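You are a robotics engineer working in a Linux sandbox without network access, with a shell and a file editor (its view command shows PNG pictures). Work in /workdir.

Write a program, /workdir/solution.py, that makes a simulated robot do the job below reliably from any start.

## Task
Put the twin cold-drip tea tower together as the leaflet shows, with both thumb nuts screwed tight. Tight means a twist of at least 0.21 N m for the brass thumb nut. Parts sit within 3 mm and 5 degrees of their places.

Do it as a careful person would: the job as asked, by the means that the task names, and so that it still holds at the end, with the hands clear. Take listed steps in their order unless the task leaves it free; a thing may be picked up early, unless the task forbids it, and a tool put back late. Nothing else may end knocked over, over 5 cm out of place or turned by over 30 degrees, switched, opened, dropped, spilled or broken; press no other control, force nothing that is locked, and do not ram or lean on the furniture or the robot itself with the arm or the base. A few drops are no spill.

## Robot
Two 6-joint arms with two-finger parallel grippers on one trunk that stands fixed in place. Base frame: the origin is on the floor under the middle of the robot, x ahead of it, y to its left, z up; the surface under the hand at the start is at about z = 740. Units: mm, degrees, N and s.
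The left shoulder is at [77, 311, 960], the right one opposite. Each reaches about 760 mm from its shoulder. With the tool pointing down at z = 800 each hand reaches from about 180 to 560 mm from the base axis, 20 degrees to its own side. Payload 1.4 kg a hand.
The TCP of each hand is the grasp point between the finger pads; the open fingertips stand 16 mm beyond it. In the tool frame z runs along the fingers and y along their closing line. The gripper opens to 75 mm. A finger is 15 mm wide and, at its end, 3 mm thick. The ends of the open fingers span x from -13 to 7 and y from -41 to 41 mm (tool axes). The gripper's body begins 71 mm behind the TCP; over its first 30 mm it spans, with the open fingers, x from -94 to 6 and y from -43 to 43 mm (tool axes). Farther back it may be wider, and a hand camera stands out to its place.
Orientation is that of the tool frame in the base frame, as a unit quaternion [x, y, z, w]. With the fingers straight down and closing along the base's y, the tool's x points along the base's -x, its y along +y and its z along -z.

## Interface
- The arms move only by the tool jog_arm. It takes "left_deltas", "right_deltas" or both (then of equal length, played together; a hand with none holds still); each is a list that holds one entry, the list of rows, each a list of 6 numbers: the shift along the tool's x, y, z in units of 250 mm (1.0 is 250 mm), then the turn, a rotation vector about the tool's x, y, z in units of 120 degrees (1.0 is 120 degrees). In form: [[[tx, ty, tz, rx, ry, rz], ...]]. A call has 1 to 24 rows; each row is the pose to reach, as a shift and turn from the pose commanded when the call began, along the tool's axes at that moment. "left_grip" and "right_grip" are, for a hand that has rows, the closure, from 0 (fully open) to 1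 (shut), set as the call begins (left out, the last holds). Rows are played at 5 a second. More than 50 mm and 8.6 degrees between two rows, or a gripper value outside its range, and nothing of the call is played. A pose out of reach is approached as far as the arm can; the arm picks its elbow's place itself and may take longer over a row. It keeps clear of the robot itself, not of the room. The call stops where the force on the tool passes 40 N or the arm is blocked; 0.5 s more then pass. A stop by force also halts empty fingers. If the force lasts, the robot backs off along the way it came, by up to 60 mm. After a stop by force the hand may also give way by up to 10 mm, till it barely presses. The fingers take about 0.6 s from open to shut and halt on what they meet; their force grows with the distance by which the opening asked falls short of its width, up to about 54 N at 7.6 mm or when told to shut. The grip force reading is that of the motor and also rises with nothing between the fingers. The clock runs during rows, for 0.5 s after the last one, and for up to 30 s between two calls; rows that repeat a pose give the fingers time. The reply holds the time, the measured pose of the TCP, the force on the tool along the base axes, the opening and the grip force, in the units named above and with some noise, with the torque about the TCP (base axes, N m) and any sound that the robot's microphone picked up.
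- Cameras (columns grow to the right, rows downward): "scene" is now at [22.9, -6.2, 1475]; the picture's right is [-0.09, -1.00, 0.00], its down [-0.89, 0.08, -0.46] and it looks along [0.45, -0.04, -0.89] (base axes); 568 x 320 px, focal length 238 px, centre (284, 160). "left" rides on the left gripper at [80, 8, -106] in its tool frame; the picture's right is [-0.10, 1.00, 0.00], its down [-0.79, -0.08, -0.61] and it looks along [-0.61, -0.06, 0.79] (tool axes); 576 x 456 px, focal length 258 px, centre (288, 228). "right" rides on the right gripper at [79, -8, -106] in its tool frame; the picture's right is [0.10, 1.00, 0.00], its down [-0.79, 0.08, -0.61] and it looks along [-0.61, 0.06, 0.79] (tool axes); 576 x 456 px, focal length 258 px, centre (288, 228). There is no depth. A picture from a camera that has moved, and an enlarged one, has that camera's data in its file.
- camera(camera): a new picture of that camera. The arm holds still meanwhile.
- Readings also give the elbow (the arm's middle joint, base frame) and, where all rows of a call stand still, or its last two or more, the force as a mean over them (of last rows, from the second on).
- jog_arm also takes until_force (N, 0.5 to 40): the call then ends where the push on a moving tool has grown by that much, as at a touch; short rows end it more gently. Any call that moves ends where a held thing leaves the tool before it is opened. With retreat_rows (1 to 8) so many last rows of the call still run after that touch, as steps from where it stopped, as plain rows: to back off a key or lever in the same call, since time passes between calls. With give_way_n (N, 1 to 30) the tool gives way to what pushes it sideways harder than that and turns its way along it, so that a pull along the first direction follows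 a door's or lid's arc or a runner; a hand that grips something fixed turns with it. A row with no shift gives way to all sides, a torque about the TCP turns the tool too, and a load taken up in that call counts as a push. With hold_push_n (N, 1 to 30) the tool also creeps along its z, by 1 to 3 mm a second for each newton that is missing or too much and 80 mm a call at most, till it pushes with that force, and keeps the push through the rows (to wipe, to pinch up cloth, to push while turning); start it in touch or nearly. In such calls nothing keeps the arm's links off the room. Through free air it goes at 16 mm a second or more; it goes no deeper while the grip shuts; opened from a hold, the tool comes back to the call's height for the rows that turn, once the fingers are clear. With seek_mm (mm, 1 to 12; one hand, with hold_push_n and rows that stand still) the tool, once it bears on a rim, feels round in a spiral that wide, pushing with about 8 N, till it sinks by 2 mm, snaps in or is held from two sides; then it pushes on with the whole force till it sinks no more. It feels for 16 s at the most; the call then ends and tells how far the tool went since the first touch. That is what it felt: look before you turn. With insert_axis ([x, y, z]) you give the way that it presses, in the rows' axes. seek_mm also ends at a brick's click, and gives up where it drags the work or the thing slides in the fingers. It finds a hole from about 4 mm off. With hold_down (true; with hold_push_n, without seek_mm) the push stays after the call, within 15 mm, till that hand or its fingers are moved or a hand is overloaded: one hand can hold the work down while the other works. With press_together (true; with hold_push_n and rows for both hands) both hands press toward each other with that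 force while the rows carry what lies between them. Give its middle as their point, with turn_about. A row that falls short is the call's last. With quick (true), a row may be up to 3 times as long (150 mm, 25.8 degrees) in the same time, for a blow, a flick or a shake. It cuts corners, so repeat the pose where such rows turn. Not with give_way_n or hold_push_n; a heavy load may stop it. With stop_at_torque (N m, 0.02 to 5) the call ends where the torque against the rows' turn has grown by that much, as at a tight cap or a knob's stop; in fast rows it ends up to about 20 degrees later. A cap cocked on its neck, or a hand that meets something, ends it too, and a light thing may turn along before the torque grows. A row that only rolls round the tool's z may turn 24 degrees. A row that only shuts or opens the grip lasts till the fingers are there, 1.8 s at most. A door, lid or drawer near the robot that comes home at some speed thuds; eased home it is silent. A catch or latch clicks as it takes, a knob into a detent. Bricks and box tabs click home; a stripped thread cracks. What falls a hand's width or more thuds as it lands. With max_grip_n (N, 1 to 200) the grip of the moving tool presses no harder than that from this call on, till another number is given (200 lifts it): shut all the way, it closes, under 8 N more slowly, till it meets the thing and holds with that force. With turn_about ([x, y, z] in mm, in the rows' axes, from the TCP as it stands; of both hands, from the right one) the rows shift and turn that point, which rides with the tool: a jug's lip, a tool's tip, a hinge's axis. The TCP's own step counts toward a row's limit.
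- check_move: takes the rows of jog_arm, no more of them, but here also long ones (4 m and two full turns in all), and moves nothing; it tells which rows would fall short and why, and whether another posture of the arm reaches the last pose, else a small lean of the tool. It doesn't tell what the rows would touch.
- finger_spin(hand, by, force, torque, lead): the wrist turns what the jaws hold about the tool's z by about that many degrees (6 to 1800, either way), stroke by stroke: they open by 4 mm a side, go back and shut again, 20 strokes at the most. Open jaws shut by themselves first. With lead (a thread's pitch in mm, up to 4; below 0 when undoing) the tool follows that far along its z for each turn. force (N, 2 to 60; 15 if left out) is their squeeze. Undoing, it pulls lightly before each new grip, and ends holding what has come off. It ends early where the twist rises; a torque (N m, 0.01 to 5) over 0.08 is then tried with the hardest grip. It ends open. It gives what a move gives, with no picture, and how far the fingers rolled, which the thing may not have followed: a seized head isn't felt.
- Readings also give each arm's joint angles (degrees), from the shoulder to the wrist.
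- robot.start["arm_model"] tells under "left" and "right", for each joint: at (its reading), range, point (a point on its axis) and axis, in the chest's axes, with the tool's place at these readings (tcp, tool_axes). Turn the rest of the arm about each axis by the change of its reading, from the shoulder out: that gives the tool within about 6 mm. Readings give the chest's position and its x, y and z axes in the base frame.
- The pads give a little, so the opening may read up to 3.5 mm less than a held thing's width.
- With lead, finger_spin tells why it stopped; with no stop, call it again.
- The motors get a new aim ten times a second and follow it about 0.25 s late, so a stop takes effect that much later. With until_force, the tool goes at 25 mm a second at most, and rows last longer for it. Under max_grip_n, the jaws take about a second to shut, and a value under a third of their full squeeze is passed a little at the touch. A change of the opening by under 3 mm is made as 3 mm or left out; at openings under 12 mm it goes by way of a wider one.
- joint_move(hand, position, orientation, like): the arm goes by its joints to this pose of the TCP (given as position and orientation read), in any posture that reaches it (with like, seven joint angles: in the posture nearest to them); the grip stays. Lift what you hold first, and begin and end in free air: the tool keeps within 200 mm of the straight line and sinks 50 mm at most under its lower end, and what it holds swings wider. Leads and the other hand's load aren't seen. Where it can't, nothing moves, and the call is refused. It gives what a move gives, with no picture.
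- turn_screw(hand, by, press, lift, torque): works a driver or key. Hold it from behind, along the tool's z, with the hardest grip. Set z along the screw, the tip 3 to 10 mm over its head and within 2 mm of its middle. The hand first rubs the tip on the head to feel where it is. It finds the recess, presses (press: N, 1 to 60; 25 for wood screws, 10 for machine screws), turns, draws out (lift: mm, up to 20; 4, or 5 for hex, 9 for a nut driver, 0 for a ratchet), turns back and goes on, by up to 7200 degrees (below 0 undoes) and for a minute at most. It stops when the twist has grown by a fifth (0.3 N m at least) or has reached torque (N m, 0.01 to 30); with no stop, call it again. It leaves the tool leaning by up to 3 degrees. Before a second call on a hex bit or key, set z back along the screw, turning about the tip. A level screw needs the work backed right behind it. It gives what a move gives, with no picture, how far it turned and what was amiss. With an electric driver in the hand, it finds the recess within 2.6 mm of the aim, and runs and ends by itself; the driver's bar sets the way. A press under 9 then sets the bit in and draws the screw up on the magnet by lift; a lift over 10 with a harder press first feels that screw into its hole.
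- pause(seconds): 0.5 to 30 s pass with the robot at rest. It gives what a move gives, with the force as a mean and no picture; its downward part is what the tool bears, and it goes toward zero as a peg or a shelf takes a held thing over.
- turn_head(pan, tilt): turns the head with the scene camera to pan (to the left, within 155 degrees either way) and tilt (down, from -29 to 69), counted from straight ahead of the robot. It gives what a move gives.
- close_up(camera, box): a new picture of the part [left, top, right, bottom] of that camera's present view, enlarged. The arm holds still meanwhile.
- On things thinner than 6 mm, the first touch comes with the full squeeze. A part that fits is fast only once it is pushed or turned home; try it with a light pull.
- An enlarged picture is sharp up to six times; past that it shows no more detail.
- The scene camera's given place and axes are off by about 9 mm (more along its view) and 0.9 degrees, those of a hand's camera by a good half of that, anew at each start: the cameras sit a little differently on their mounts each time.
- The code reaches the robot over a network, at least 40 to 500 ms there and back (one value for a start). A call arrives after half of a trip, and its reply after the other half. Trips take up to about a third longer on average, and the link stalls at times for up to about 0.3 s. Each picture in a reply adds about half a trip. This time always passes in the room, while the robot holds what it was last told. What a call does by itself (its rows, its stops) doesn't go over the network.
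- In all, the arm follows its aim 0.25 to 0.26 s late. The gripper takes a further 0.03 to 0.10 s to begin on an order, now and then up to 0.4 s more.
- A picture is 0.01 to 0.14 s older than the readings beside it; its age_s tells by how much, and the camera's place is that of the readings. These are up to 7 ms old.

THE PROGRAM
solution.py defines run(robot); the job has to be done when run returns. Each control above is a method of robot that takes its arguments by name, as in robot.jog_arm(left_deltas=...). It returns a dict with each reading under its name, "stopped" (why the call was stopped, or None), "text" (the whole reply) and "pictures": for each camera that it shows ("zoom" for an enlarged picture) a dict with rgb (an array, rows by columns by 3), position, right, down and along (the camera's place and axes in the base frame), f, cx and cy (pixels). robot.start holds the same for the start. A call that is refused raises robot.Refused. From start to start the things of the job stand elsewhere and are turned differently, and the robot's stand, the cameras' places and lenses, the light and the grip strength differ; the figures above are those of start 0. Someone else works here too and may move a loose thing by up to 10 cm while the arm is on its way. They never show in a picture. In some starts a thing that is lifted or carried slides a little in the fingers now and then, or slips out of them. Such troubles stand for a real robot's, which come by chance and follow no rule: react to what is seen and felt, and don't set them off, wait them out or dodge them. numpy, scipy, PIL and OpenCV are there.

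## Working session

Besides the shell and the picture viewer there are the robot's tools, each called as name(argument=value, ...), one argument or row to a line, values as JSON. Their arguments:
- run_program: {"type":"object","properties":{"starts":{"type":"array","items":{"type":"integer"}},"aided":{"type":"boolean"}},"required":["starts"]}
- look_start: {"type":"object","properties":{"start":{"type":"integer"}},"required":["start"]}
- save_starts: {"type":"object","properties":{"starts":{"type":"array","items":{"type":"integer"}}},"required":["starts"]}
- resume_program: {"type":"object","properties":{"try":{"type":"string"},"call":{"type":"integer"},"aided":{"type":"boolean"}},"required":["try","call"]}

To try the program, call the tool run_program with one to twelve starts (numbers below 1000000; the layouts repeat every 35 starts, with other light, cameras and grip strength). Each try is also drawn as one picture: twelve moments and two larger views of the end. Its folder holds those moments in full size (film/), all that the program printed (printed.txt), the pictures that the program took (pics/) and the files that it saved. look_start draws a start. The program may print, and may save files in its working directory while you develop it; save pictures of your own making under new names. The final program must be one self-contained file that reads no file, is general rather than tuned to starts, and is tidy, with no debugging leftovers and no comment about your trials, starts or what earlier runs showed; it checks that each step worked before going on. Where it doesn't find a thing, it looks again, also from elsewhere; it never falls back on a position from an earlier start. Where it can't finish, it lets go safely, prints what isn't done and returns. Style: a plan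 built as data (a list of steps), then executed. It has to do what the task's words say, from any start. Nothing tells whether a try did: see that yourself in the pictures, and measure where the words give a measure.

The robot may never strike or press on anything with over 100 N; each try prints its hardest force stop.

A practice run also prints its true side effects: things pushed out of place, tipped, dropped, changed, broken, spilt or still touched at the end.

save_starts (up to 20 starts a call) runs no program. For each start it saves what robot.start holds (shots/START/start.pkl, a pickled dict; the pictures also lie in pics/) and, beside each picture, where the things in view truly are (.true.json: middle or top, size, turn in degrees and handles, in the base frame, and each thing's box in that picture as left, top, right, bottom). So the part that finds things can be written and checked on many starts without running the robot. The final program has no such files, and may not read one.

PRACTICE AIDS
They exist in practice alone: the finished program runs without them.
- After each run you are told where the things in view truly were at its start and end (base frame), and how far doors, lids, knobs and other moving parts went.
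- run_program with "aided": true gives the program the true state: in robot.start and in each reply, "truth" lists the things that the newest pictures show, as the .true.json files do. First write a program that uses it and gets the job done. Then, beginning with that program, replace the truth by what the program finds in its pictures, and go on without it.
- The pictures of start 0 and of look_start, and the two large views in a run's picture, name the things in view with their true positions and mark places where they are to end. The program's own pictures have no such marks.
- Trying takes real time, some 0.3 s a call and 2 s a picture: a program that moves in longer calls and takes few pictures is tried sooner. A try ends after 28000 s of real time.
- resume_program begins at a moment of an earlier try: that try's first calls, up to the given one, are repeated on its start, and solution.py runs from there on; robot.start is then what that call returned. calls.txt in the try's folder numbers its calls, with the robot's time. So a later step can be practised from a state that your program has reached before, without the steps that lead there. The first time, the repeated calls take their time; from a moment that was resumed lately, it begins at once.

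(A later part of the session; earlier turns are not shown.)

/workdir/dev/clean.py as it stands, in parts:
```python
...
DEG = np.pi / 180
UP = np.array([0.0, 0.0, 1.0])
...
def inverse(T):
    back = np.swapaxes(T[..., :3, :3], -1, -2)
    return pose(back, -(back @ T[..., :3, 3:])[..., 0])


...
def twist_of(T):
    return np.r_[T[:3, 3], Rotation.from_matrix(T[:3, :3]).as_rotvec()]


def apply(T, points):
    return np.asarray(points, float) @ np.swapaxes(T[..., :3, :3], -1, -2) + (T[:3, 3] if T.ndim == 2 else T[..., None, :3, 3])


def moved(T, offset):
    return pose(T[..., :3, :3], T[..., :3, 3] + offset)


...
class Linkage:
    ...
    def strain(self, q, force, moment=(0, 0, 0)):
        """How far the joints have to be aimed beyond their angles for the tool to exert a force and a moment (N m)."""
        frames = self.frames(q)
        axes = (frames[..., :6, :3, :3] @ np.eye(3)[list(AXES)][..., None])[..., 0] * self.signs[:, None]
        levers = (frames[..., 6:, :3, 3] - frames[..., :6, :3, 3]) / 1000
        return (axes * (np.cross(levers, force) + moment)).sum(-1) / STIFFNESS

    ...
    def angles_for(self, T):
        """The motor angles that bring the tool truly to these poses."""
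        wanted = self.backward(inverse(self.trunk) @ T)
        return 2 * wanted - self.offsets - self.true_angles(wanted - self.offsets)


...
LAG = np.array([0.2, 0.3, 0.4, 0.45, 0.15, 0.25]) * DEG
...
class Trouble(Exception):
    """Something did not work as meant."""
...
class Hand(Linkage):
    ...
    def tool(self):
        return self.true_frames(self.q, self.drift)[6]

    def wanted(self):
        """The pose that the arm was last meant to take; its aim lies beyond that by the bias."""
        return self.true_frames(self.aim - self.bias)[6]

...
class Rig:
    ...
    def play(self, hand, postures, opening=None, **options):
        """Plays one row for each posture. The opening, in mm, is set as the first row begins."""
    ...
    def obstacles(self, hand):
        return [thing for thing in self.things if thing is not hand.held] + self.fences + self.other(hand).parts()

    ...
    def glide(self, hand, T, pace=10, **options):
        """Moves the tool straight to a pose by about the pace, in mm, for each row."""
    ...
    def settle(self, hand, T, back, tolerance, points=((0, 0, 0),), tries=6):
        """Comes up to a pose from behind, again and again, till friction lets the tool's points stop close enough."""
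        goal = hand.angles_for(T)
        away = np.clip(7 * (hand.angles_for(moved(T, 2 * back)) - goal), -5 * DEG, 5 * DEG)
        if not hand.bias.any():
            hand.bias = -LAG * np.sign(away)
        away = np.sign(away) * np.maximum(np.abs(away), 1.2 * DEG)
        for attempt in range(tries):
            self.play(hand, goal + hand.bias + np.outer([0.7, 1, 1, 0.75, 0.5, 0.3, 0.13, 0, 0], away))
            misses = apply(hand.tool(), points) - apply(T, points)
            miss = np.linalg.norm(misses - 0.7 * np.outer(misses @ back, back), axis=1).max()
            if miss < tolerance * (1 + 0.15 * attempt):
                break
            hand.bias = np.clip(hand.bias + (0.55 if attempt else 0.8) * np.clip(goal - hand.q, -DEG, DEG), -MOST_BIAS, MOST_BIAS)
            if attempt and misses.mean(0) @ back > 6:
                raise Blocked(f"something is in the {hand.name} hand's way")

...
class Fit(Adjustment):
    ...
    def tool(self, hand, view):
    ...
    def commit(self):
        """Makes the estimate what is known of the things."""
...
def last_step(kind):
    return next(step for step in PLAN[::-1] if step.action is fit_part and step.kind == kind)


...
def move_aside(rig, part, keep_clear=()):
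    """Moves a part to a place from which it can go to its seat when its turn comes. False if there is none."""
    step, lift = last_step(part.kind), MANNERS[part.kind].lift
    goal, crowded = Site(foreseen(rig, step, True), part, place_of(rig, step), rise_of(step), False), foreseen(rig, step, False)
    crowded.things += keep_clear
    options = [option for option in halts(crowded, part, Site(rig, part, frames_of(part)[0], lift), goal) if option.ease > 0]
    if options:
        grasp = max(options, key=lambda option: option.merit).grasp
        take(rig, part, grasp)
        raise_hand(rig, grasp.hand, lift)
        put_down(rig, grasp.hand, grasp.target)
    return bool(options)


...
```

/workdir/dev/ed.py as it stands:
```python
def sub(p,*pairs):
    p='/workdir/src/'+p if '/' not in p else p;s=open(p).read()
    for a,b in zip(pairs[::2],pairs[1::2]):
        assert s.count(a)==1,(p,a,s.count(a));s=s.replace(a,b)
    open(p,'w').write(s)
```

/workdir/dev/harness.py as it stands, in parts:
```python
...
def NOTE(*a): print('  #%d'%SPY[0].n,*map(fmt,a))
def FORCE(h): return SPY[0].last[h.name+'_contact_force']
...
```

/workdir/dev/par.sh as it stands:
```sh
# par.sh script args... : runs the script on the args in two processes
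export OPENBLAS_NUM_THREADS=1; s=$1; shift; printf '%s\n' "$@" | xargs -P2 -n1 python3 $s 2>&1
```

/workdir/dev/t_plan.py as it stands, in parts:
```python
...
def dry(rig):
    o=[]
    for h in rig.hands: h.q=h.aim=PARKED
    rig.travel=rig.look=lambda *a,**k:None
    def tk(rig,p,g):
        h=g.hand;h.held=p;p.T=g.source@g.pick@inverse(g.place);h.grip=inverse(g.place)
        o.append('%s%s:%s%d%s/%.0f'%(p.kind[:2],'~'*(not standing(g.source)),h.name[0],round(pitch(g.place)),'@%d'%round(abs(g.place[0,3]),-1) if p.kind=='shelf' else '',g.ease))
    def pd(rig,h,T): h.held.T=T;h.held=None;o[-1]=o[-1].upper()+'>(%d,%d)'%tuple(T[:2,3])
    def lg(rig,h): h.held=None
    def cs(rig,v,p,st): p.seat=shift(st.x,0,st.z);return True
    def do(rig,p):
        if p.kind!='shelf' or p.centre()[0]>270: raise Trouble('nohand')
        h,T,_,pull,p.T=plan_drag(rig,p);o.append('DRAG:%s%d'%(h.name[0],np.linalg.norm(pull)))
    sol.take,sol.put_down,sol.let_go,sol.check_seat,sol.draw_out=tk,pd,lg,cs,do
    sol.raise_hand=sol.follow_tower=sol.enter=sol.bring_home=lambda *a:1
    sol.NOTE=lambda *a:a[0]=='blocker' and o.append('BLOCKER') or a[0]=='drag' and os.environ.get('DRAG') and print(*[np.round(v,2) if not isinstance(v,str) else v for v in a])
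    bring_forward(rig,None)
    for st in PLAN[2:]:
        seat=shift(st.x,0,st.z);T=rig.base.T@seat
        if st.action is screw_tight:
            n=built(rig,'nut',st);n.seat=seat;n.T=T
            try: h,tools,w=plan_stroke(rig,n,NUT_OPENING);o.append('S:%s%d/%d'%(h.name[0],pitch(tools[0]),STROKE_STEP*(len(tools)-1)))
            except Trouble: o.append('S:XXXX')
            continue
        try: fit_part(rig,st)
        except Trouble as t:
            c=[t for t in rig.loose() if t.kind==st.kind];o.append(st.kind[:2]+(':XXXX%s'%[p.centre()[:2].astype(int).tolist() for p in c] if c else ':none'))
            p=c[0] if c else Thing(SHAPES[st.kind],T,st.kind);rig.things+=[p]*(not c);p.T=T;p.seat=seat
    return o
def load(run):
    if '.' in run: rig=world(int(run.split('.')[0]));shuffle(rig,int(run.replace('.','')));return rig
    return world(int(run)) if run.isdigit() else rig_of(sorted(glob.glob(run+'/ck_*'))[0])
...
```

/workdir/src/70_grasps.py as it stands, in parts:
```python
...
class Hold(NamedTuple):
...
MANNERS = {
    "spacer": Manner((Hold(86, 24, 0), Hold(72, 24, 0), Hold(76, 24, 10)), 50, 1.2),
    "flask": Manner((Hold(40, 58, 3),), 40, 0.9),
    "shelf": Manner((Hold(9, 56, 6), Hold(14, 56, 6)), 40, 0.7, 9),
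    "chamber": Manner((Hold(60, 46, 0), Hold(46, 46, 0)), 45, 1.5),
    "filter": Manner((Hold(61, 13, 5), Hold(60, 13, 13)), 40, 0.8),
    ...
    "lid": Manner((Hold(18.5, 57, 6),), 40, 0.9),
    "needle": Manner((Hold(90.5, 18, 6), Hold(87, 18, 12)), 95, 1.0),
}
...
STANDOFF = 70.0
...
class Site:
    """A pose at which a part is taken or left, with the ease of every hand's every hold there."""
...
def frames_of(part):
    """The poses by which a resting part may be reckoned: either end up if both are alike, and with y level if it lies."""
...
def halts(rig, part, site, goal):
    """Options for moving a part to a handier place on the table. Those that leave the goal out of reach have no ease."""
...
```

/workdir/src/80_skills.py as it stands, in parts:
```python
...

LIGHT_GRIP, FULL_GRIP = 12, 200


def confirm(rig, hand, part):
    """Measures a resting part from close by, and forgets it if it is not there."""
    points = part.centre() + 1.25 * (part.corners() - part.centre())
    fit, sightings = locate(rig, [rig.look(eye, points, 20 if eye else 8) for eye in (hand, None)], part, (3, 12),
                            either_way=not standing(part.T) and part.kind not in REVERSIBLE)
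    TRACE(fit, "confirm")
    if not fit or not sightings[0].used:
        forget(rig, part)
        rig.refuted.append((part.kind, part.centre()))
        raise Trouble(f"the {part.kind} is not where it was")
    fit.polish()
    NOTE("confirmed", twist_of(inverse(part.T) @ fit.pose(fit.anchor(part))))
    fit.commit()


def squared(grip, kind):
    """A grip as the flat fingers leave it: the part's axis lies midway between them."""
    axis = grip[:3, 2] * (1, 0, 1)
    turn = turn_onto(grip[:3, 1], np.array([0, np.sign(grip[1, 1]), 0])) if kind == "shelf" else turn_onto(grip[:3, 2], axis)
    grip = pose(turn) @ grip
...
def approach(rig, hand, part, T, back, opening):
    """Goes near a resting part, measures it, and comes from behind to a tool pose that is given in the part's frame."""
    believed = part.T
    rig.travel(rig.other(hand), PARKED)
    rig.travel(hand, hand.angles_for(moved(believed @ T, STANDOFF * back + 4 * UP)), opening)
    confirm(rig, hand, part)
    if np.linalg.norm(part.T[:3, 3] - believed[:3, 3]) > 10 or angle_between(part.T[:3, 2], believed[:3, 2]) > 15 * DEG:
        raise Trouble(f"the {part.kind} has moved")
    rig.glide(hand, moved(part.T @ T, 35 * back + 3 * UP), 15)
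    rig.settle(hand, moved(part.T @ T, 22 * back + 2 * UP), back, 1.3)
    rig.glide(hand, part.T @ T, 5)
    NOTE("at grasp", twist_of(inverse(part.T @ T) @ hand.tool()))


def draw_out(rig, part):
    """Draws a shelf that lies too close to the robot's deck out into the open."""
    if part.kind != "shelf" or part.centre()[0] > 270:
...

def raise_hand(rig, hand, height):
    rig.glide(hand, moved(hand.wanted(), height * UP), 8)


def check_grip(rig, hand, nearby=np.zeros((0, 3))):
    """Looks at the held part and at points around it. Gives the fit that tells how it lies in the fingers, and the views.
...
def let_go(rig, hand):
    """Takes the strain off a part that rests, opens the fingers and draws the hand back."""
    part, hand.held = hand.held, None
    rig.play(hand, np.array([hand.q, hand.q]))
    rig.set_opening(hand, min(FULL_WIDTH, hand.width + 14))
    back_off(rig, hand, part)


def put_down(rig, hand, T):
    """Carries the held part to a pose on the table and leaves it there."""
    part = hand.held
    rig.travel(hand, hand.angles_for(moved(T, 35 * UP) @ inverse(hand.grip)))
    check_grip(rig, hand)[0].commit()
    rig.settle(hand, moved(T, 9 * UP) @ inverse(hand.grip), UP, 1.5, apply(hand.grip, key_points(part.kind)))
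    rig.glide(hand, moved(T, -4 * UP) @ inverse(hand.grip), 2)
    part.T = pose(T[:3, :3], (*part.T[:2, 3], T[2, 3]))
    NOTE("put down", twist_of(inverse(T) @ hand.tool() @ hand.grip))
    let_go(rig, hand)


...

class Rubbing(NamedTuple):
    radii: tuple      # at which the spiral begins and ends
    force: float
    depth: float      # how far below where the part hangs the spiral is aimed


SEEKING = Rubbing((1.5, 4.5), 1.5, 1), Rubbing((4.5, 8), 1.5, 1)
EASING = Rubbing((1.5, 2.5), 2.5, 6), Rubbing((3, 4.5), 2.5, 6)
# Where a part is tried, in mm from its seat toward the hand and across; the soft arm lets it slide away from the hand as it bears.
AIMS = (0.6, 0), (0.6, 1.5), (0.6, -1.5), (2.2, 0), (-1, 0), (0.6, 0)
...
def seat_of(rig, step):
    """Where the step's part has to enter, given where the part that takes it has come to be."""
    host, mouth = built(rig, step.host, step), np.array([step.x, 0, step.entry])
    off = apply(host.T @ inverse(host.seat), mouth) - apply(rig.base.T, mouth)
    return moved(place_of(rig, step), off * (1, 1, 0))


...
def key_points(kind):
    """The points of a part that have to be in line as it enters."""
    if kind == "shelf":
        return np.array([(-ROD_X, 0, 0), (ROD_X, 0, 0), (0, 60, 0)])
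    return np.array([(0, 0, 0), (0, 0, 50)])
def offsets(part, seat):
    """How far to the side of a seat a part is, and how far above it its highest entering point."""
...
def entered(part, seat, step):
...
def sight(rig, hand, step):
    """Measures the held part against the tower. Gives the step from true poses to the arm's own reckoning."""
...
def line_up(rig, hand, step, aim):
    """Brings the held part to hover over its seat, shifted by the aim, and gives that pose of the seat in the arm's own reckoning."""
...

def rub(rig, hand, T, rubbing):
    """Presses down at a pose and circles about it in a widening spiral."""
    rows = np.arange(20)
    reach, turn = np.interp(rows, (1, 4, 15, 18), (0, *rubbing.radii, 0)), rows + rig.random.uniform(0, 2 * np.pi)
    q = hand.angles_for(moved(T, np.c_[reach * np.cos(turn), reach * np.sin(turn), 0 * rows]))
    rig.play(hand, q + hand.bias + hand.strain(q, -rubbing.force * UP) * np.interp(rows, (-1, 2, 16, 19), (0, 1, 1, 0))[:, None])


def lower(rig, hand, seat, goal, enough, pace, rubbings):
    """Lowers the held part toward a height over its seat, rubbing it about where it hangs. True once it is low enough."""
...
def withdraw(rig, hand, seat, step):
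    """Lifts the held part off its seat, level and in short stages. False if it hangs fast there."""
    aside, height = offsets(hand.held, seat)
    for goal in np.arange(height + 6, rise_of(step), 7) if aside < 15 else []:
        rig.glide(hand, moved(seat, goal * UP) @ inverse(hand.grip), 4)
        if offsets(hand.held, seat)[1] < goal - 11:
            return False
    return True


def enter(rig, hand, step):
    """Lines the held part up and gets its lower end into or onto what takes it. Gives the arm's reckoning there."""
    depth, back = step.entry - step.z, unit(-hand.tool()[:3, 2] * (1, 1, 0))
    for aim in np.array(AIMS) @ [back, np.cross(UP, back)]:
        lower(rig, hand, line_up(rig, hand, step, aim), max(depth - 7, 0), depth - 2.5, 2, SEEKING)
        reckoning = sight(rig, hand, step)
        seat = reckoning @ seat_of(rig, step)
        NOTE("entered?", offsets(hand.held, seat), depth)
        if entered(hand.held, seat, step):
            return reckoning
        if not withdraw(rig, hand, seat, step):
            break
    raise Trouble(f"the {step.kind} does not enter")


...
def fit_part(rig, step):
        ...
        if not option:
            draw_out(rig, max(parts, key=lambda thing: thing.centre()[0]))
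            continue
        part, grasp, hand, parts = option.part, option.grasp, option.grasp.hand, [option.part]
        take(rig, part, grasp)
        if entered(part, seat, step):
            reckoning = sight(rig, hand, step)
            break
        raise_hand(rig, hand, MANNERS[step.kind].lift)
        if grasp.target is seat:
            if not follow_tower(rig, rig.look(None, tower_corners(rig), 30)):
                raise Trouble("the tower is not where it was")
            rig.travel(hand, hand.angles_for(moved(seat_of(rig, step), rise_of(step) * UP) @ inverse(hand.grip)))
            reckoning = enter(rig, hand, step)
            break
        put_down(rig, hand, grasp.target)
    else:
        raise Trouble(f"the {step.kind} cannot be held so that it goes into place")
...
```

```bash
cd /workdir && export OPENBLAS_NUM_THREADS=1 && python3 - <<'E'
import sys
sys.path[:0]=['dev']
from ed import sub
sub('70_grasps.py','Hold(87, 18, 12)), 95, 1.0)','Hold(87, 18, 12)), 105, 1.0)')
sub('80_skills.py','''    NOTE("at grasp", twist_of(inverse(part.T @ T) @ hand.tool()))
''','''    NOTE("at grasp", twist_of(inverse(part.T @ T) @ hand.tool()))
    if np.linalg.norm((hand.tool() - part.T @ T)[:3, 3]) > 5 + 0.5 * rig.variety:
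        rig.glide(hand, moved(part.T @ T, STANDOFF * back + 4 * UP))
        raise Trouble(f"something keeps the hand from the {part.kind}")
''',
'''LIGHT_GRIP, FULL_GRIP = 12, 200

''','''LIGHT_GRIP, FULL_GRIP = 12, 200


class Rubbing(NamedTuple):
    radii: tuple      # at which the spiral begins and ends
    force: float      # downward
    depth: float      # how far below where the part hangs the spiral is aimed


SEEKING = Rubbing((1.5, 4.5), 1.5, 1), Rubbing((4.5, 8), 1.5, 1)
EASING = Rubbing((1.5, 2.5), 2.5, 6), Rubbing((3, 4.5), 2.5, 6)
LOOSENING = Rubbing((1.5, 3), -1.5, -6)


def rub(rig, hand, T, rubbing):
    """Presses at a pose and circles about it in a widening spiral."""
    rows = np.arange(20)
    reach, turn = np.interp(rows, (1, 4, 15, 18), (0, *rubbing.radii, 0)), rows + rig.random.uniform(0, 2 * np.pi)
    q = hand.angles_for(moved(T, np.c_[reach * np.cos(turn), reach * np.sin(turn), 0 * rows]))
    rig.play(hand, q + hand.bias + hand.strain(q, -rubbing.force * UP) * np.interp(rows, (-1, 2, 16, 19), (0, 1, 1, 0))[:, None])

''',
'''class Rubbing(NamedTuple):
    radii: tuple      # at which the spiral begins and ends
    force: float
    depth: float      # how far below where the part hangs the spiral is aimed


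SEEKING = Rubbing((1.5, 4.5), 1.5, 1), Rubbing((4.5, 8), 1.5, 1)
EASING = Rubbing((1.5, 2.5), 2.5, 6), Rubbing((3, 4.5), 2.5, 6)
# Where''','# Where',
'''def rub(rig, hand, T, rubbing):
    """Presses down at a pose and circles about it in a widening spiral."""
    rows = np.arange(20)
    reach, turn = np.interp(rows, (1, 4, 15, 18), (0, *rubbing.radii, 0)), rows + rig.random.uniform(0, 2 * np.pi)
    q = hand.angles_for(moved(T, np.c_[reach * np.cos(turn), reach * np.sin(turn), 0 * rows]))
    rig.play(hand, q + hand.bias + hand.strain(q, -rubbing.force * UP) * np.interp(rows, (-1, 2, 16, 19), (0, 1, 1, 0))[:, None])


''','',
'''def raise_hand(rig, hand, height):
    rig.glide(hand, moved(hand.wanted(), height * UP), 8)


''','',
'''def put_down(rig, hand, T):
''','''def lift_off(rig, hand):
    """Raises the held part from its rest. A needle goes in stages and is eased where it binds; if it stays fast, it is left there."""
    part, start, height = hand.held, hand.wanted(), 0
    lift = MANNERS[part.kind].lift
    if part.kind != "needle":
        return rig.glide(hand, moved(start, lift * UP), 8)
    for _ in range(10):
        goal = min(height + 28, lift)
        rig.glide(hand, moved(start, goal * UP), 7)
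        if hand.tool()[2, 3] - start[2, 3] < goal - 13:
            NOTE("binds", goal, hand.tool()[2, 3] - start[2, 3], FORCE(hand))
            rub(rig, hand, moved(start, (hand.tool()[2, 3] - start[2, 3] - LOOSENING.depth) * UP), LOOSENING)
        height = hand.tool()[2, 3] - start[2, 3]
        if height > lift - 14:
            return
    rig.glide(hand, start, 5)
    let_go(rig, hand)
    raise Trouble("the needle binds in its hole")


def put_down(rig, hand, T):
''',
'''    check_grip(rig, hand)[0].commit()
    rig.settle(hand, moved(T, 9''','''    try:
        check_grip(rig, hand)[0].commit()
    except Trouble:
        if rig.variety < 3:
            raise
    rig.settle(hand, moved(T, 9''',
'''        if offsets(hand.held, seat)[1] < goal - 11:
            return False
    return True
''','''        if offsets(hand.held, seat)[1] < goal - 11:
            return False
    if aside >= 15 or hand.held.kind != "shelf":
        return True
    for _ in range(3):
        holes = apply(inverse(sight(rig, hand, step) @ seat_of(rig, step)) @ hand.held.T, key_points("shelf")[:2])
        room = holes[:, 2].min() - (step.entry - step.z)
        if room > 2:
            return True
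        rig.glide(hand, moved(hand.wanted(), min(10 - room, 15) * UP), 4)
    return False
''',
'''        lower(rig, hand, line_up(rig, hand, step, aim), max(depth - 7, 0), depth - 2.5, 2, SEEKING)
        reckoning = sight(rig, hand, step)
        seat = reckoning @ seat_of(rig, step)
        NOTE("entered?", offsets(hand.held, seat), depth)
        if entered(hand.held, seat, step):
            return reckoning
''','''        seat = line_up(rig, hand, step, aim)
        for sinking in (7, 12):
            sunk = lower(rig, hand, seat, max(depth - sinking, 0), depth - 2.5, 2, SEEKING)
            reckoning = sight(rig, hand, step)
            seat = reckoning @ seat_of(rig, step)
            NOTE("entered?", offsets(hand.held, seat), depth)
            if entered(hand.held, seat, step):
                return reckoning
            if not sunk:
                break
''',
'        raise_hand(rig, hand, MANNERS[step.kind].lift)\n','        lift_off(rig, hand)\n')
sub('90_plan.py','''    step, lift = last_step(part.kind), MANNERS[part.kind].lift
''','''    step = last_step(part.kind)
''','''    options = [option for option in halts(crowded, part, Site(rig, part, frames_of(part)[0], lift), goal) if option.ease > 0]
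''','''    site = Site(rig, part, frames_of(part)[0], MANNERS[part.kind].lift)
    options = [option for option in halts(crowded, part, site, goal) if option.ease > 0]
''','raise_hand(rig, grasp.hand, lift)','lift_off(rig, grasp.hand)')
sub('50_rig.py','''        if not hand.bias.any():
            hand.bias = -LAG * np.sign(away)
        away = np.sign(away) * np.maximum(np.abs(away), 1.2 * DEG)
''','''        flips = np.where(np.abs(away) < 0.8 * DEG, list(itertools.product((1, -1), repeat=6)), 1)
        aways = flips * np.sign(away) * np.maximum(np.abs(away), 1.2 * DEG)
        away = aways[self.room(hand, goal + aways, hand.width, self.obstacles(hand), hand.load(), 5).argmax()]
        NOTE("   flipped", bool((away != aways[0]).any()))
        if not hand.bias.any():
            hand.bias = -LAG * np.sign(away)
''')
s=open('dev/t_plan.py').read().replace('sol.raise_hand=','sol.lift_off=')
open('dev/t_plan.py','w').write(s)
E
python3 build.py && python3 dev/undef.py dev/clean.py; grep -n "raise_hand" src/* dev/harness.py; cat dev/harness.py; cat src/65_calibration.py
```

```text
unused angles in steps
unused frames in points
unused local in clearance
unused marks in rows_along
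unused shape in resting_poses
unused lift in resting_poses
unused own in likeness
unused white in likeness
unused leeways in likeness
unused seen in locate
unused rough in calibrate
unused kinds in lacking
unused caddy in gather
unused things in look_closely
unused way in ease_of_leaving
unused ways in plan_drag
unused merits in plan_drag
unused points in confirm
unused gone in foreseen
never used: {'run'}
methods never used: ['doubt']
import pickle,time,os,builtins,sys,traceback,glob,resource
sys.path[:0]=['/workdir/dev','/workdir']
import viz
np.set_printoptions(precision=2,suppress=True,linewidth=200)
_f=open('out.txt','w');T0=time.time();cv2.setNumThreads(1)
def print(*a): builtins.print(*a,file=_f,flush=True)
class Spy:
    def __init__(s,robot): s.r=robot;s.start=robot.start;s.Refused=robot.Refused;s.log=[('start',{},s.strip(robot.start))];s.n=0;s.t=robot.start.get('t',0);s.seen=[];s.tf=open('truth.txt','w');s.truths(robot.start);s.last=robot.start
    def strip(s,r):
        d=dict(r); d['pictures']={k:{a:b for a,b in v.items() if a!='rgb'} for k,v in r.get('pictures',{}).items()}; return d
    def truths(s,r):
        for t in r.get('truth') or []:
            if not any(o['name']==t['name'] and o['centre']==t['centre'] for o in s.seen[-60:]):
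                s.seen.append(t);builtins.print('#%d'%s.n,t['name'],t['centre'],t.get('yaw'),t.get('tilt'),file=s.tf,flush=True)
    def __getattr__(s,name):
        def f(**kw):
            if time.time()-T0>BUDGET: raise RuntimeError('dev budget over')
            s.n+=1;r=getattr(s.r,name)(**kw);s.log.append((name,{k:np.float32(v) if k.endswith('deltas') else v for k,v in kw.items()},s.strip(r)));s.t=r.get('t',s.t);s.truths(r)
            if 'left_moment' in r: s.last=r
            if r.get('stopped'): print('   STOP',s.n,name,r['stopped'])
            extra=r.get('text','');extra=extra[extra.find('head pan'):].split('\n')[1:] if name=='jog_arm' else []
            if extra: print('   TEXT',s.n,extra)
            return r
        return f
    def save(s): pickle.dump(s.log,open('log.pkl','wb'))
    def stamp(s): return '[#%d t%.0f real%.0f cpu%.0f %dMB]'%(s.n,s.t,time.time()-T0,time.process_time(),resource.getrusage(resource.RUSAGE_SELF).ru_maxrss/1024)
HAND_STATE='q bias aim drift width in_step trunk offsets flex eye_error grip origin'.split()
RIG_STATE='head_lens head_error head_swing lost refuted leads caddy_load'.split()
def checkpoint(rig,tag,**extra):
    spy=rig.robot;idx=lambda t:rig.things.index(t) if t in rig.things else None
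    st=dict(start=spy.start,t=spy.t,n=spy.n,base=idx(rig.base),extra=extra,**{k:getattr(rig,k) for k in RIG_STATE},
        things=[{k:v for k,v in t.__dict__.items() if k!='shape'} for t in rig.things],hands=[dict({k:getattr(h,k) for k in HAND_STATE},held=idx(h.held)) for h in rig.hands])
    pickle.dump(st,open('ck_%04d.pkl'%spy.n,'wb'));print('CK',tag,spy.stamp())
def restore(spy,path):
    st=pickle.load(open(path,'rb'));spy.start=st['start'];spy.n=st['n'];rig=Rig(spy)
    for k in RIG_STATE:
        if k in st: setattr(rig,k,st[k])
    maps=sorted(glob.glob(os.path.dirname(path)+'/v/*_map.pkl'));maps=[m for m in maps if int(os.path.basename(m)[:4])<=st['n']]
    for m in maps[:1]+maps[-1:]:
        d=pickle.load(open(m,'rb'))[0];v=View(np.ascontiguousarray(cv2.imdecode(d['jpg'],1)[:,:,::-1]),d['f'],d['centre']+.5,d['blockers']);v.turn=d['turn'];rig.map=TableMap(rig,v)
        os.makedirs('v',exist_ok=True);open('v/'+os.path.basename(m),'wb').write(open(m,'rb').read())
    for d in st['things']:
        t=Thing(SHAPES[d['kind']],d['T'],d['kind']);t.__dict__.update(d);rig.things.append(t)
    rig.base=rig.things[st['base']];rig.map.look_past(t for t in movable(rig) if t.kind!='shelf')
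    for h,d in zip(rig.hands,st['hands']): h.__dict__.update(d);h.held=None if d['held'] is None else rig.things[d['held']]
    return rig,st['extra']
SPY=[None]
def begin(robot):
    spy=SPY[0]=Spy(robot)
    if robot.start.get('t',0.5)==0 and robot.start.get('pictures'): return Rig(spy),{}
    return restore(spy,open('/workdir/dev/resume.txt').read().strip())
def fmt(a):
    if isinstance(a,np.ndarray) and a.shape==(6,): a=a/[1,1,1,DEG,DEG,DEG]
    if isinstance(a,(list,tuple,np.ndarray)) and len(a) and not isinstance(a[0],str): return str(np.round(np.array(a,float),2).tolist()).replace(', ',' ').replace('.0 ',' ').replace('.0]',']')
    return '%.2f'%a if isinstance(a,float) else str(a)
def NOTE(*a): print('  #%d'%SPY[0].n,*map(fmt,a))
def FORCE(h): return SPY[0].last[h.name+'_contact_force']
def MOMENT(h): return SPY[0].last[h.name+'_moment']
def packed(rig,v,eye,things): return dict(jpg=cv2.imencode('.jpg',v.rgb[:,:,::-1],[1,97,cv2.IMWRITE_JPEG_SAMPLING_FACTOR,cv2.IMWRITE_JPEG_SAMPLING_FACTOR_444])[1],f=v.f,centre=v.centre,blockers=v.blockers,hand=v.hand and v.hand.name,eye=eye,things=things,given=v.given,turn=v.turn,stances=[v.stances[h] for h in rig.hands])
def KEEP_VIEW(rig,v,name):
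    os.makedirs('v',exist_ok=True);n='v/%04d_%s'%(SPY[0].n,name)
    pickle.dump([packed(rig,v,rig.eye(v.hand)@v.turn,[(t.kind,t.T,False) for t in rig.things])],open(n+'.pkl','wb'))
    I=np.ascontiguousarray((255*(v.rgb/255.)**.8).astype(np.uint8));cam=rig.eye(v.hand)@v.turn
    for t in rig.things:
        P=v.outline(cam,t.shape,t.T,np.zeros((0,FACES,4)),7)[0]
        for p in v.project(apply(inverse(cam)@t.T,P)): cv2.circle(I,(int(p[0]*16),int(p[1]*16)),12,(255,0,255),-1,cv2.LINE_AA,4)
    cv2.imwrite(n+'.jpg',I[:,:,::-1])
def TRACE(fit,name):
    if fit is None: return
    if isinstance(fit,Thing): fit.note=name;return
    views=list(dict.fromkeys(s.view for s in fit.tried))
    NOTE(name,' | '.join(' '.join('%s:%.2f/%d'%(s.kind[:2],s.quality,s.count) for s in fit.tried if s.view is v) for v in views))
    os.makedirs('v',exist_ok=True)
    pickle.dump([packed(fit.rig,v,fit.pose(fit.camera(v)),[(t.kind,fit.pose(fit.place(t,v)) if t in fit.anchors else t.T,t in fit.anchors) for t in fit.rig.things]) for v in views],open('v/%04d_%s.pkl'%(SPY[0].n,name),'wb'))
    viz.sheet([viz.overlay(fit,[s for s in fit.tried if s.view is v],1) for v in views[(name=='calibration'):]],'v/%04d_%s.jpg'%(SPY[0].n,name),1800)
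_spot=Fit.spot
def spot(self,view,thing,**k):
    s=_spot(self,view,thing,**k);s.kind=thing.kind;self.__dict__.setdefault('tried',[]).append(s);return s
Fit.spot=spot
_st=Fit.spot_tower
def spot_tower(self,view,*a,**k):
    s=_st(self,view,*a,**k);s.kind='TW';self.__dict__.setdefault('tried',[]).append(s);return s
Fit.spot_tower=spot_tower
_gather=gather
def gather(rig,view,*a,**k):
    _gather(rig,view,*a,**k);KEEP_VIEW(rig,view,'search' if view.hand else 'map')
def run(robot):
    rig,extra=begin(robot);spy=rig.robot
    try:
        for k in range(extra.get('step',0),LAST):
            print('STEP',k,PLAN[k])
            if not carry_out(rig,PLAN[k]):
                print('GAVE UP');free_hands(rig,PLAN[k]);break
            checkpoint(rig,'done %d'%k,step=k+1)
        else: print('FINISHED')
        for h in rig.hands: rig.travel(h,PARKED)
        KEEP_VIEW(rig,rig.look(None,tower_corners(rig),10),'end')
    except Exception: print(traceback.format_exc())
    finally: spy.save();print('END',spy.stamp())
LAST=len(PLAN);BUDGET=4500


# ---------------------------------------------------------------------------- taking stock

UNSURVEYED = Thing(Shape().box(*FIELD, (TABLE, TABLE + 100)), np.eye(4))


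def viewpoints(rig, hand, target, distances, margin, count=2500):
    """Postures with room around them from which a hand's camera has the target just above the fingers."""
    forward = unit(rig.random.normal(size=(count, 3)))
    forward[:, 2] = -np.abs(forward[:, 2])
    right = unit(np.cross(forward, rig.random.normal(size=(count, 3))))
    places = target - forward * rig.random.uniform(*distances, (count, 1))
    cameras = pose(np.stack([right, np.cross(forward, right), forward], -1), places) @ spin(0, -12 * DEG)
    q = hand.angles_for(cameras @ inverse(hand.mount @ hand.eye_error))
    q = q[leeway(q) > 6]
    return q[rig.room(hand, q, hand.width, rig.obstacles(hand), hand.load(), margin) >= margin - 0.1]


def tour(q, count, start):
    """Some of the postures that differ most from each other, in a short order."""
    chosen = [q[np.linalg.norm(q - q.mean(0), axis=1).argmax()]]
    while len(chosen) < count:
        chosen.append(q[np.linalg.norm((q[:, None] - chosen) / q.std(0) ** 0.5, axis=2).min(1).argmax()])
    for _ in range(count):
        start = chosen.pop(np.abs(chosen - start).max(1).argmin())
        yield start


def swings_about(base, angles):
    """The steps that raise or lower a camera about the base, whose pose is given in the camera's frame."""
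    pivot = shift(*apply(base, SLAB * UP))
    return pivot @ spin(0, angles) @ inverse(pivot)


def refit_head(fit, sighting):
    """Fits the head's view of the base anew from several elevations and keeps the best; the flat slab allows more than one."""
    before, error, outcomes = fit.x, fit.pose(fit.head), []
    for swing in swings_about(inverse(fit.pose(sighting.camera)) @ fit.pose(sighting.node), np.linspace(-1.2, 1.2, 7) * DEG):
        fit.x, fit.cache = before.copy(), {}
        fit.x[fit.head.columns] = np.linalg.solve(fit.head.basis, twist_of(error @ swing))
        for _ in range(5):
            fit.measure(sighting, 2)
            fit.solve(1)
        outcomes.append((sighting.quality, fit.x))
        NOTE("head", sighting.quality * 100, twist_of(inverse(error) @ fit.pose(fit.head))[3] / DEG)
    fit.x, fit.cache = max(outcomes, key=lambda outcome: outcome[0])[1], {}


def calibrate(rig, base, overview):
    """Finds the errors of the joints and of the three cameras from many views of the tower's base."""
    fit = Fit(rig, {base: 25}, calibrated=False)
    rough = fit.spot(overview, base)
    for hand in rig.hands:
        postures = viewpoints(rig, hand, apply(base.T, (0, 0, 90)), (240, 450), 50, 9000)
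        if len(postures) < 12:
            raise Trouble(f"the {hand.name} hand cannot look at the base")
        seen = 0
        for q in tour(postures, 9, hand.aim):
            rig.travel(hand, q, margin=45)
            view = rig.look(hand, base.corners(), 45)
            seen += fit.spot(view, base, least=0.45).used
            view.forget()
        rig.travel(hand, PARKED, margin=45)
        if seen < 6:
            raise Trouble(f"the {hand.name} hand's camera could not be calibrated")
    sharp = fit.spot(rig.look(None, base.corners()), base, least=0.5)
    if not sharp.used:
        raise Trouble("the base has not stayed in its place")
    fit.sightings = [sighting for sighting in fit.sightings if sighting is not rough]
    refit_head(fit, sharp)
    fit.polish(2)
    TRACE(fit, "calibration")
    fit.adopt()
    fit.commit()
    rig.head_swing = twist_of(swings_about(inverse(rig.eye(None)) @ base.T, 0.35 * DEG))


def tower_corners(rig):
    return np.vstack([thing.corners() for thing in rig.tower()])


def follow_tower(rig, view):
    """Checks in a view from the head that the tower has not moved, and finds it again if it has."""
    outcomes = []
    for reach in (2, 12, 50, 50):
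        fit = Fit(rig, {rig.base: reach})
        fit.random = rig.random
        sighting = fit.spot_tower(view, least=0.45)
        NOTE("tower", reach, sighting.quality, sighting.count, twist_of(inverse(rig.base.T) @ fit.pose(fit.anchor(rig.base))))
        outcomes.append((sighting.quality - 0.05 * (reach > 2), fit, sighting.used))
        if sighting.quality > 0.62 or reach == 2 and sighting.count < 150:
            break
    _, fit, seen = max(outcomes, key=lambda outcome: outcome[0])
    ends = [(side * ROD_X, 0, 0) for side in SIDES]
    if np.abs(apply(fit.pose(fit.anchor(rig.base)), ends) - apply(rig.base.T, ends)).max() > 2:
        fit.commit()
    return seen or len(outcomes) == 1


def lacking(rig):
    kinds = [thing.kind for thing in rig.things]
    return {kind: count - kinds.count(kind) for kind, count in STOCK.items() if kinds.count(kind) < count}


def forget(rig, part):
    """Gives a part up as lost; it may now lie anyhow."""
    rig.things.remove(part)
    rig.leads.append((part.kind, part.centre()))
    rig.lost.add(part.kind)


def caddy_of(rig):
    return next((thing for thing in rig.things if thing.kind == "caddy"), None)


def in_caddy(caddy, thing):
    return caddy is not None and any(kind == thing.kind and np.linalg.norm(apply(caddy.T, at) - thing.T[:3, 3]) < 12 for kind, *at in CADDY_PLACES)


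def gather(rig, view, region=FIELD, hints=()):
    """Adds those of the lacking things that a view shows: on the table, in the caddy or at a hinted pose."""
    region = np.clip(region, rig.map.extent[:, :1], rig.map.extent[:, 1:])
    for kind in STOCK:
        caddy = caddy_of(rig)
        guesses = [(k, caddy.T @ shift(*at)) for k, *at in CADDY_PLACES if caddy] + list(hints)
        for thing in [Thing(SHAPES[k], T, k) for k, T in guesses if k == kind]:
            if kind in lacking(rig) and not overlaps(thing, [t for t in rig.things if t.kind == kind]):
                fit = Fit(rig, {thing: 3})
                sighting = fit.spot(view, thing, least=0.68)
                fit.commit()
                if sighting.used and sighting.count > 25 and standing(thing.T):
                    rig.things.append(thing)
                    NOTE("guessed", kind, thing.centre(), sighting.quality, sighting.count)
        while kind in lacking(rig) and find(rig, view, kind, lacking(rig)[kind], region):
            if kind == "caddy":
                rig.things += [Thing(SHAPES[k], caddy_of(rig).T @ shift(*at), k) for k, *at in rig.caddy_load]


def patches_to_search(rig):
    """Patches of points all over the table, first those of which the head saw least."""
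    patches = []
    for x, y in itertools.product((230, 440, 650), (-480, -240, 0, 240, 480)):
        patch = np.array(list(itertools.product(np.arange(x - 80, x + 110, 20), np.arange(y - 120, y + 130, 20), [TABLE + 15])), float)
        unseen = rig.map.unseen(patch, rig.things)
        urgency = unseen.mean() - 0.0016 * np.hypot(x - 230, (y + 350) / 3) + 0.03 * rig.random.normal()
        patches.append((urgency, np.vstack([patch[unseen], patch[::3]])))
    return [patch for _, patch in sorted(patches, key=lambda entry: -entry[0])]


def around(point, distance):
    return point + distance * np.vstack([np.eye(3), -np.eye(3)])


def look_closely(rig, points, half_width, steepness=0.4):
    """A view from a free hand that shows as many of the points as can be, in a list that is empty if neither can look."""
    target = (points.min(0) + points.max(0)) / 2
    for hand in sorted(rig.hands, key=lambda h: -h.side * target[1]):
        q = viewpoints(rig, hand, target, (2 * half_width + 60, 2 * half_width + 160), 35)[:120]
        if len(q) and not hand.held:
            eyes = (hand.true_frames(q)[:, 6] @ hand.mount)[:, :3, 3]
            things = planes_of(t for t in rig.things + [DECK] if np.linalg.norm(t.centre() - target) > 30)
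            merits = [steepness * unit(eye - target)[2] - hidden(points, eye, things).mean() for eye in eyes]
            rig.travel(rig.other(hand), PARKED)
            rig.travel(hand, q[np.argmax(merits + 0.04 * rig.random.normal(size=len(q)))], FULL_WIDTH)
            return [rig.look(hand, around(target, half_width))]
    return []


def take_stock(rig, hints=()):
    """Checks all that is known from above, and looks for what is lacking, from close by if need be."""
    for hand in rig.hands:
        rig.travel(hand, PARKED)
    view, caddy = overhead(rig), caddy_of(rig)
    rig.map = TableMap(rig, view)
    if not follow_tower(rig, view):
        raise Trouble("the tower is not to be seen")
    for thing in [thing for thing in rig.loose() if not in_caddy(caddy, thing)]:
        fit = Fit(rig, {thing: 1.5})
        sighting = fit.spot(view, thing, least=0.5)
        if not sighting.used and sighting.count > 25:
            NOTE("gone", thing.kind, thing.centre(), sighting.quality, sighting.count)
            load = [t for t in rig.loose() if thing is caddy and in_caddy(caddy, t)]
            if thing is caddy:
                rig.caddy_load = [(t.kind, *apply(inverse(caddy.T), t.T[:3, 3])) for t in load]
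            rig.things = [t for t in rig.things if t not in load + [thing]]
    gather(rig, view, hints=hints)
    rig.map.look_past(thing for thing in rig.loose() if thing.kind not in BULKY and not in_caddy(caddy_of(rig), thing))
    rig.fences = [UNSURVEYED]
    try:
        leads, rig.leads = rig.leads + [(kind, apply(T, SHAPES[kind].centre())) for kind, T in hints], []
        searches = [({kind}, around(place + 15 * UP, 25)) for kind, place in leads[:8]]
        for kinds, points in searches + [(set(STOCK) - {"leaflet", "rack"}, patch) for patch in patches_to_search(rig)]:
            if kinds & set(lacking(rig)):
                NOTE("searching", str(lacking(rig)), points.mean(0))
                for view in look_closely(rig, points, 150):
                    gather(rig, view, points.mean(0)[:2, None] + (-200, 200), hints)
        rig.lost |= set(lacking(rig))
        for hand in rig.hands:
            rig.travel(hand, PARKED)
    finally:
        rig.fences = []


def survey(rig, _):
    """Parks the arms high above whatever stands on the table, calibrates them, and finds all things."""
    rig.things, rig.base, rig.map, rig.leads, rig.caddy_load = [], None, None, [], CADDY_PLACES
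    for hand in rig.hands:
        if np.abs(hand.aim - PARKED).max() > 5 * DEG:
            lifted = np.maximum(hand.q - np.array([0, 22, 0, 0, 0, 0]) * DEG, LIMITS[0])
            rig.swing(hand, [lifted, np.r_[min(lifted[0], -35 * DEG), lifted[1:]], PARKED], FULL_WIDTH)
    rig.turn_head(-5 + rig.variety * rig.random.normal(), 59)
    view = overhead(rig)
    find(rig, view, "leaflet", 1, calibrated=False)
    for base in find(rig, view, "base", 1, calibrated=False):
        base.T, rig.fences = base.T @ spin(2, np.pi * (base.T[0, 0] > 0)), [UNSURVEYED]
        try:
            calibrate(rig, base, view)
        except Trouble:
            for hand in rig.hands:
                rig.travel(hand, PARKED, margin=45)
            raise
        rig.things, rig.base, base.seat = [base], base, np.eye(4)
        return take_stock(rig)
    raise Trouble("the base is not to be seen")
```

```bash
cd /workdir && timeout 570 bash dev/par.sh dev/t_plan.py $(cat dev/layouts.txt | tr ' ' '\n' | egrep -v 'start(107|109|118|121|124|128|169)$') > /tmp/dry1.txt; cat /tmp/dry1.txt
```

```text
028_start105 0 [443   2] 141 TA~:R-70/11>(320,-175) 22s
028_start108 3 [250 -34] 101 CH~:R90/10>(563,-418) LI:R-10/12>(445,-125) 27s
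028_start110 5 [388  25] 93 TA~:R120/12>(297,-185) 24s
028_start111 6 [443 -31] -132 SH:L0@30/9>(345,75) 23s
028_start112 7 [411 151] -178  20s
028_start113 8 [404 -38] 90  20s
028_start114 9 [488  57] -107  19s
028_start115 10 [348 -93] -103 CH~:R130/9>(302,-343) 28s
028_start116 11 [464 -10] 93 TA:R50/12>(320,100) sh:l48@60/1 21s
029_start117 12 [ 382 -120] 93  23s
029_start119 14 [ 349 -139] -90 FI:R-40/9>(245,-350) LI:R0/12>(320,-475) 25s
029_start120 15 [447 -87] 90 TA:L70/12>(370,450) 22s
029_start122 17 [461   7] 93 FL:L40/12>(320,125) 21s
029_start123 18 [421   4] -159  22s
029_start125 20 [494 -37] 162  17s
029_start126 21 [330 -33] 91 FL:L-10/7>(445,75) FI:R-10/11>(545,-400) LI:R-30/9>(595,-475) 26s
029_start127 22 [323  44] 91 FI:L0/12>(470,150) 21s
030_start145 5 [393  21] 92 BLOCKER LI:R20/12>(570,-275) TA~:R120/12>(297,-210) 24s
030_start164 24 [416 -37] 100 FL:R-10/12>(270,-50) SH:R52@60/8>(270,-150) 21s
030_start141 1 [480  49] -106 TA:L40/12>(395,175) FL:R50/12>(295,-75) BLOCKER TA:R40/12>(420,-375) SH:L0@0/9>(320,-25) DRAG:r46 SH:R-8@80/6>(295,-25) 58s
032_start166 26 [460 -13] 100 FL:R-10/12>(345,-400) BLOCKER LI:L40/12>(395,175) SH:R56@130/5>(295,-100) 25s
032_start167 27 [339 145] -170  21s
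030_start168 28 [487  35] -109 LI:R20/12>(295,-50) 22s
030_start173 33 [354 -11] -173  25s
```

```bash
cd /workdir && export OPENBLAS_NUM_THREADS=1 && python3 build.py dev/harness.py && cat build.py dev/brief.sh && df -h /workdir | tail -1 && du -sh runs
```

```text
import glob,sys,re
src=''.join(open(f).read() for f in sorted(glob.glob('/workdir/src/*.py')))
clean=''.join(l for l in src.splitlines(True) if not re.match(r'\s*(NOTE|TRACE|KEEP_VIEW)\(',l))
open('/workdir/dev/clean.py','w').write(clean)
open('/workdir/dev/sol.py','w').write(src+'\ndef NOTE(*a): pass\ndef KEEP_VIEW(*a): pass\ndef FORCE(h): pass\nMOMENT=FORCE\ndef TRACE(t,n):\n    if isinstance(t,Thing): t.note=n\n')
if sys.argv[1:]==['final']: open('/workdir/solution.py','w').write(clean)
elif len(sys.argv)>1: open('/workdir/solution.py','w').write(src+''.join('\n\n'+open(f).read() for f in sys.argv[1:]))
for d in "$@"; do echo "== $d $(tail -1 $d/out.txt)"; awk '/^  #[0-9]+/{n=$1} /^STEP/{s=$2} !/^  |^CK|^STEP|^END/{l=$0; sub(/^[^:]*: /,"",l); sub(/^[^:]* mm up: /,"",l); if(l==p){c++}else{if(c)printf " (x%d)",c+1; c=0; printf "\n  s%s %s %s",s,n,substr(l,1,130)}; p=l} END{if(c)printf " (x%d)",c+1; print ""}' $d/out.txt | sed '/^$/d'; done
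/dev/vda        252G  7.1G   75G   9% /
5.5G	runs
```

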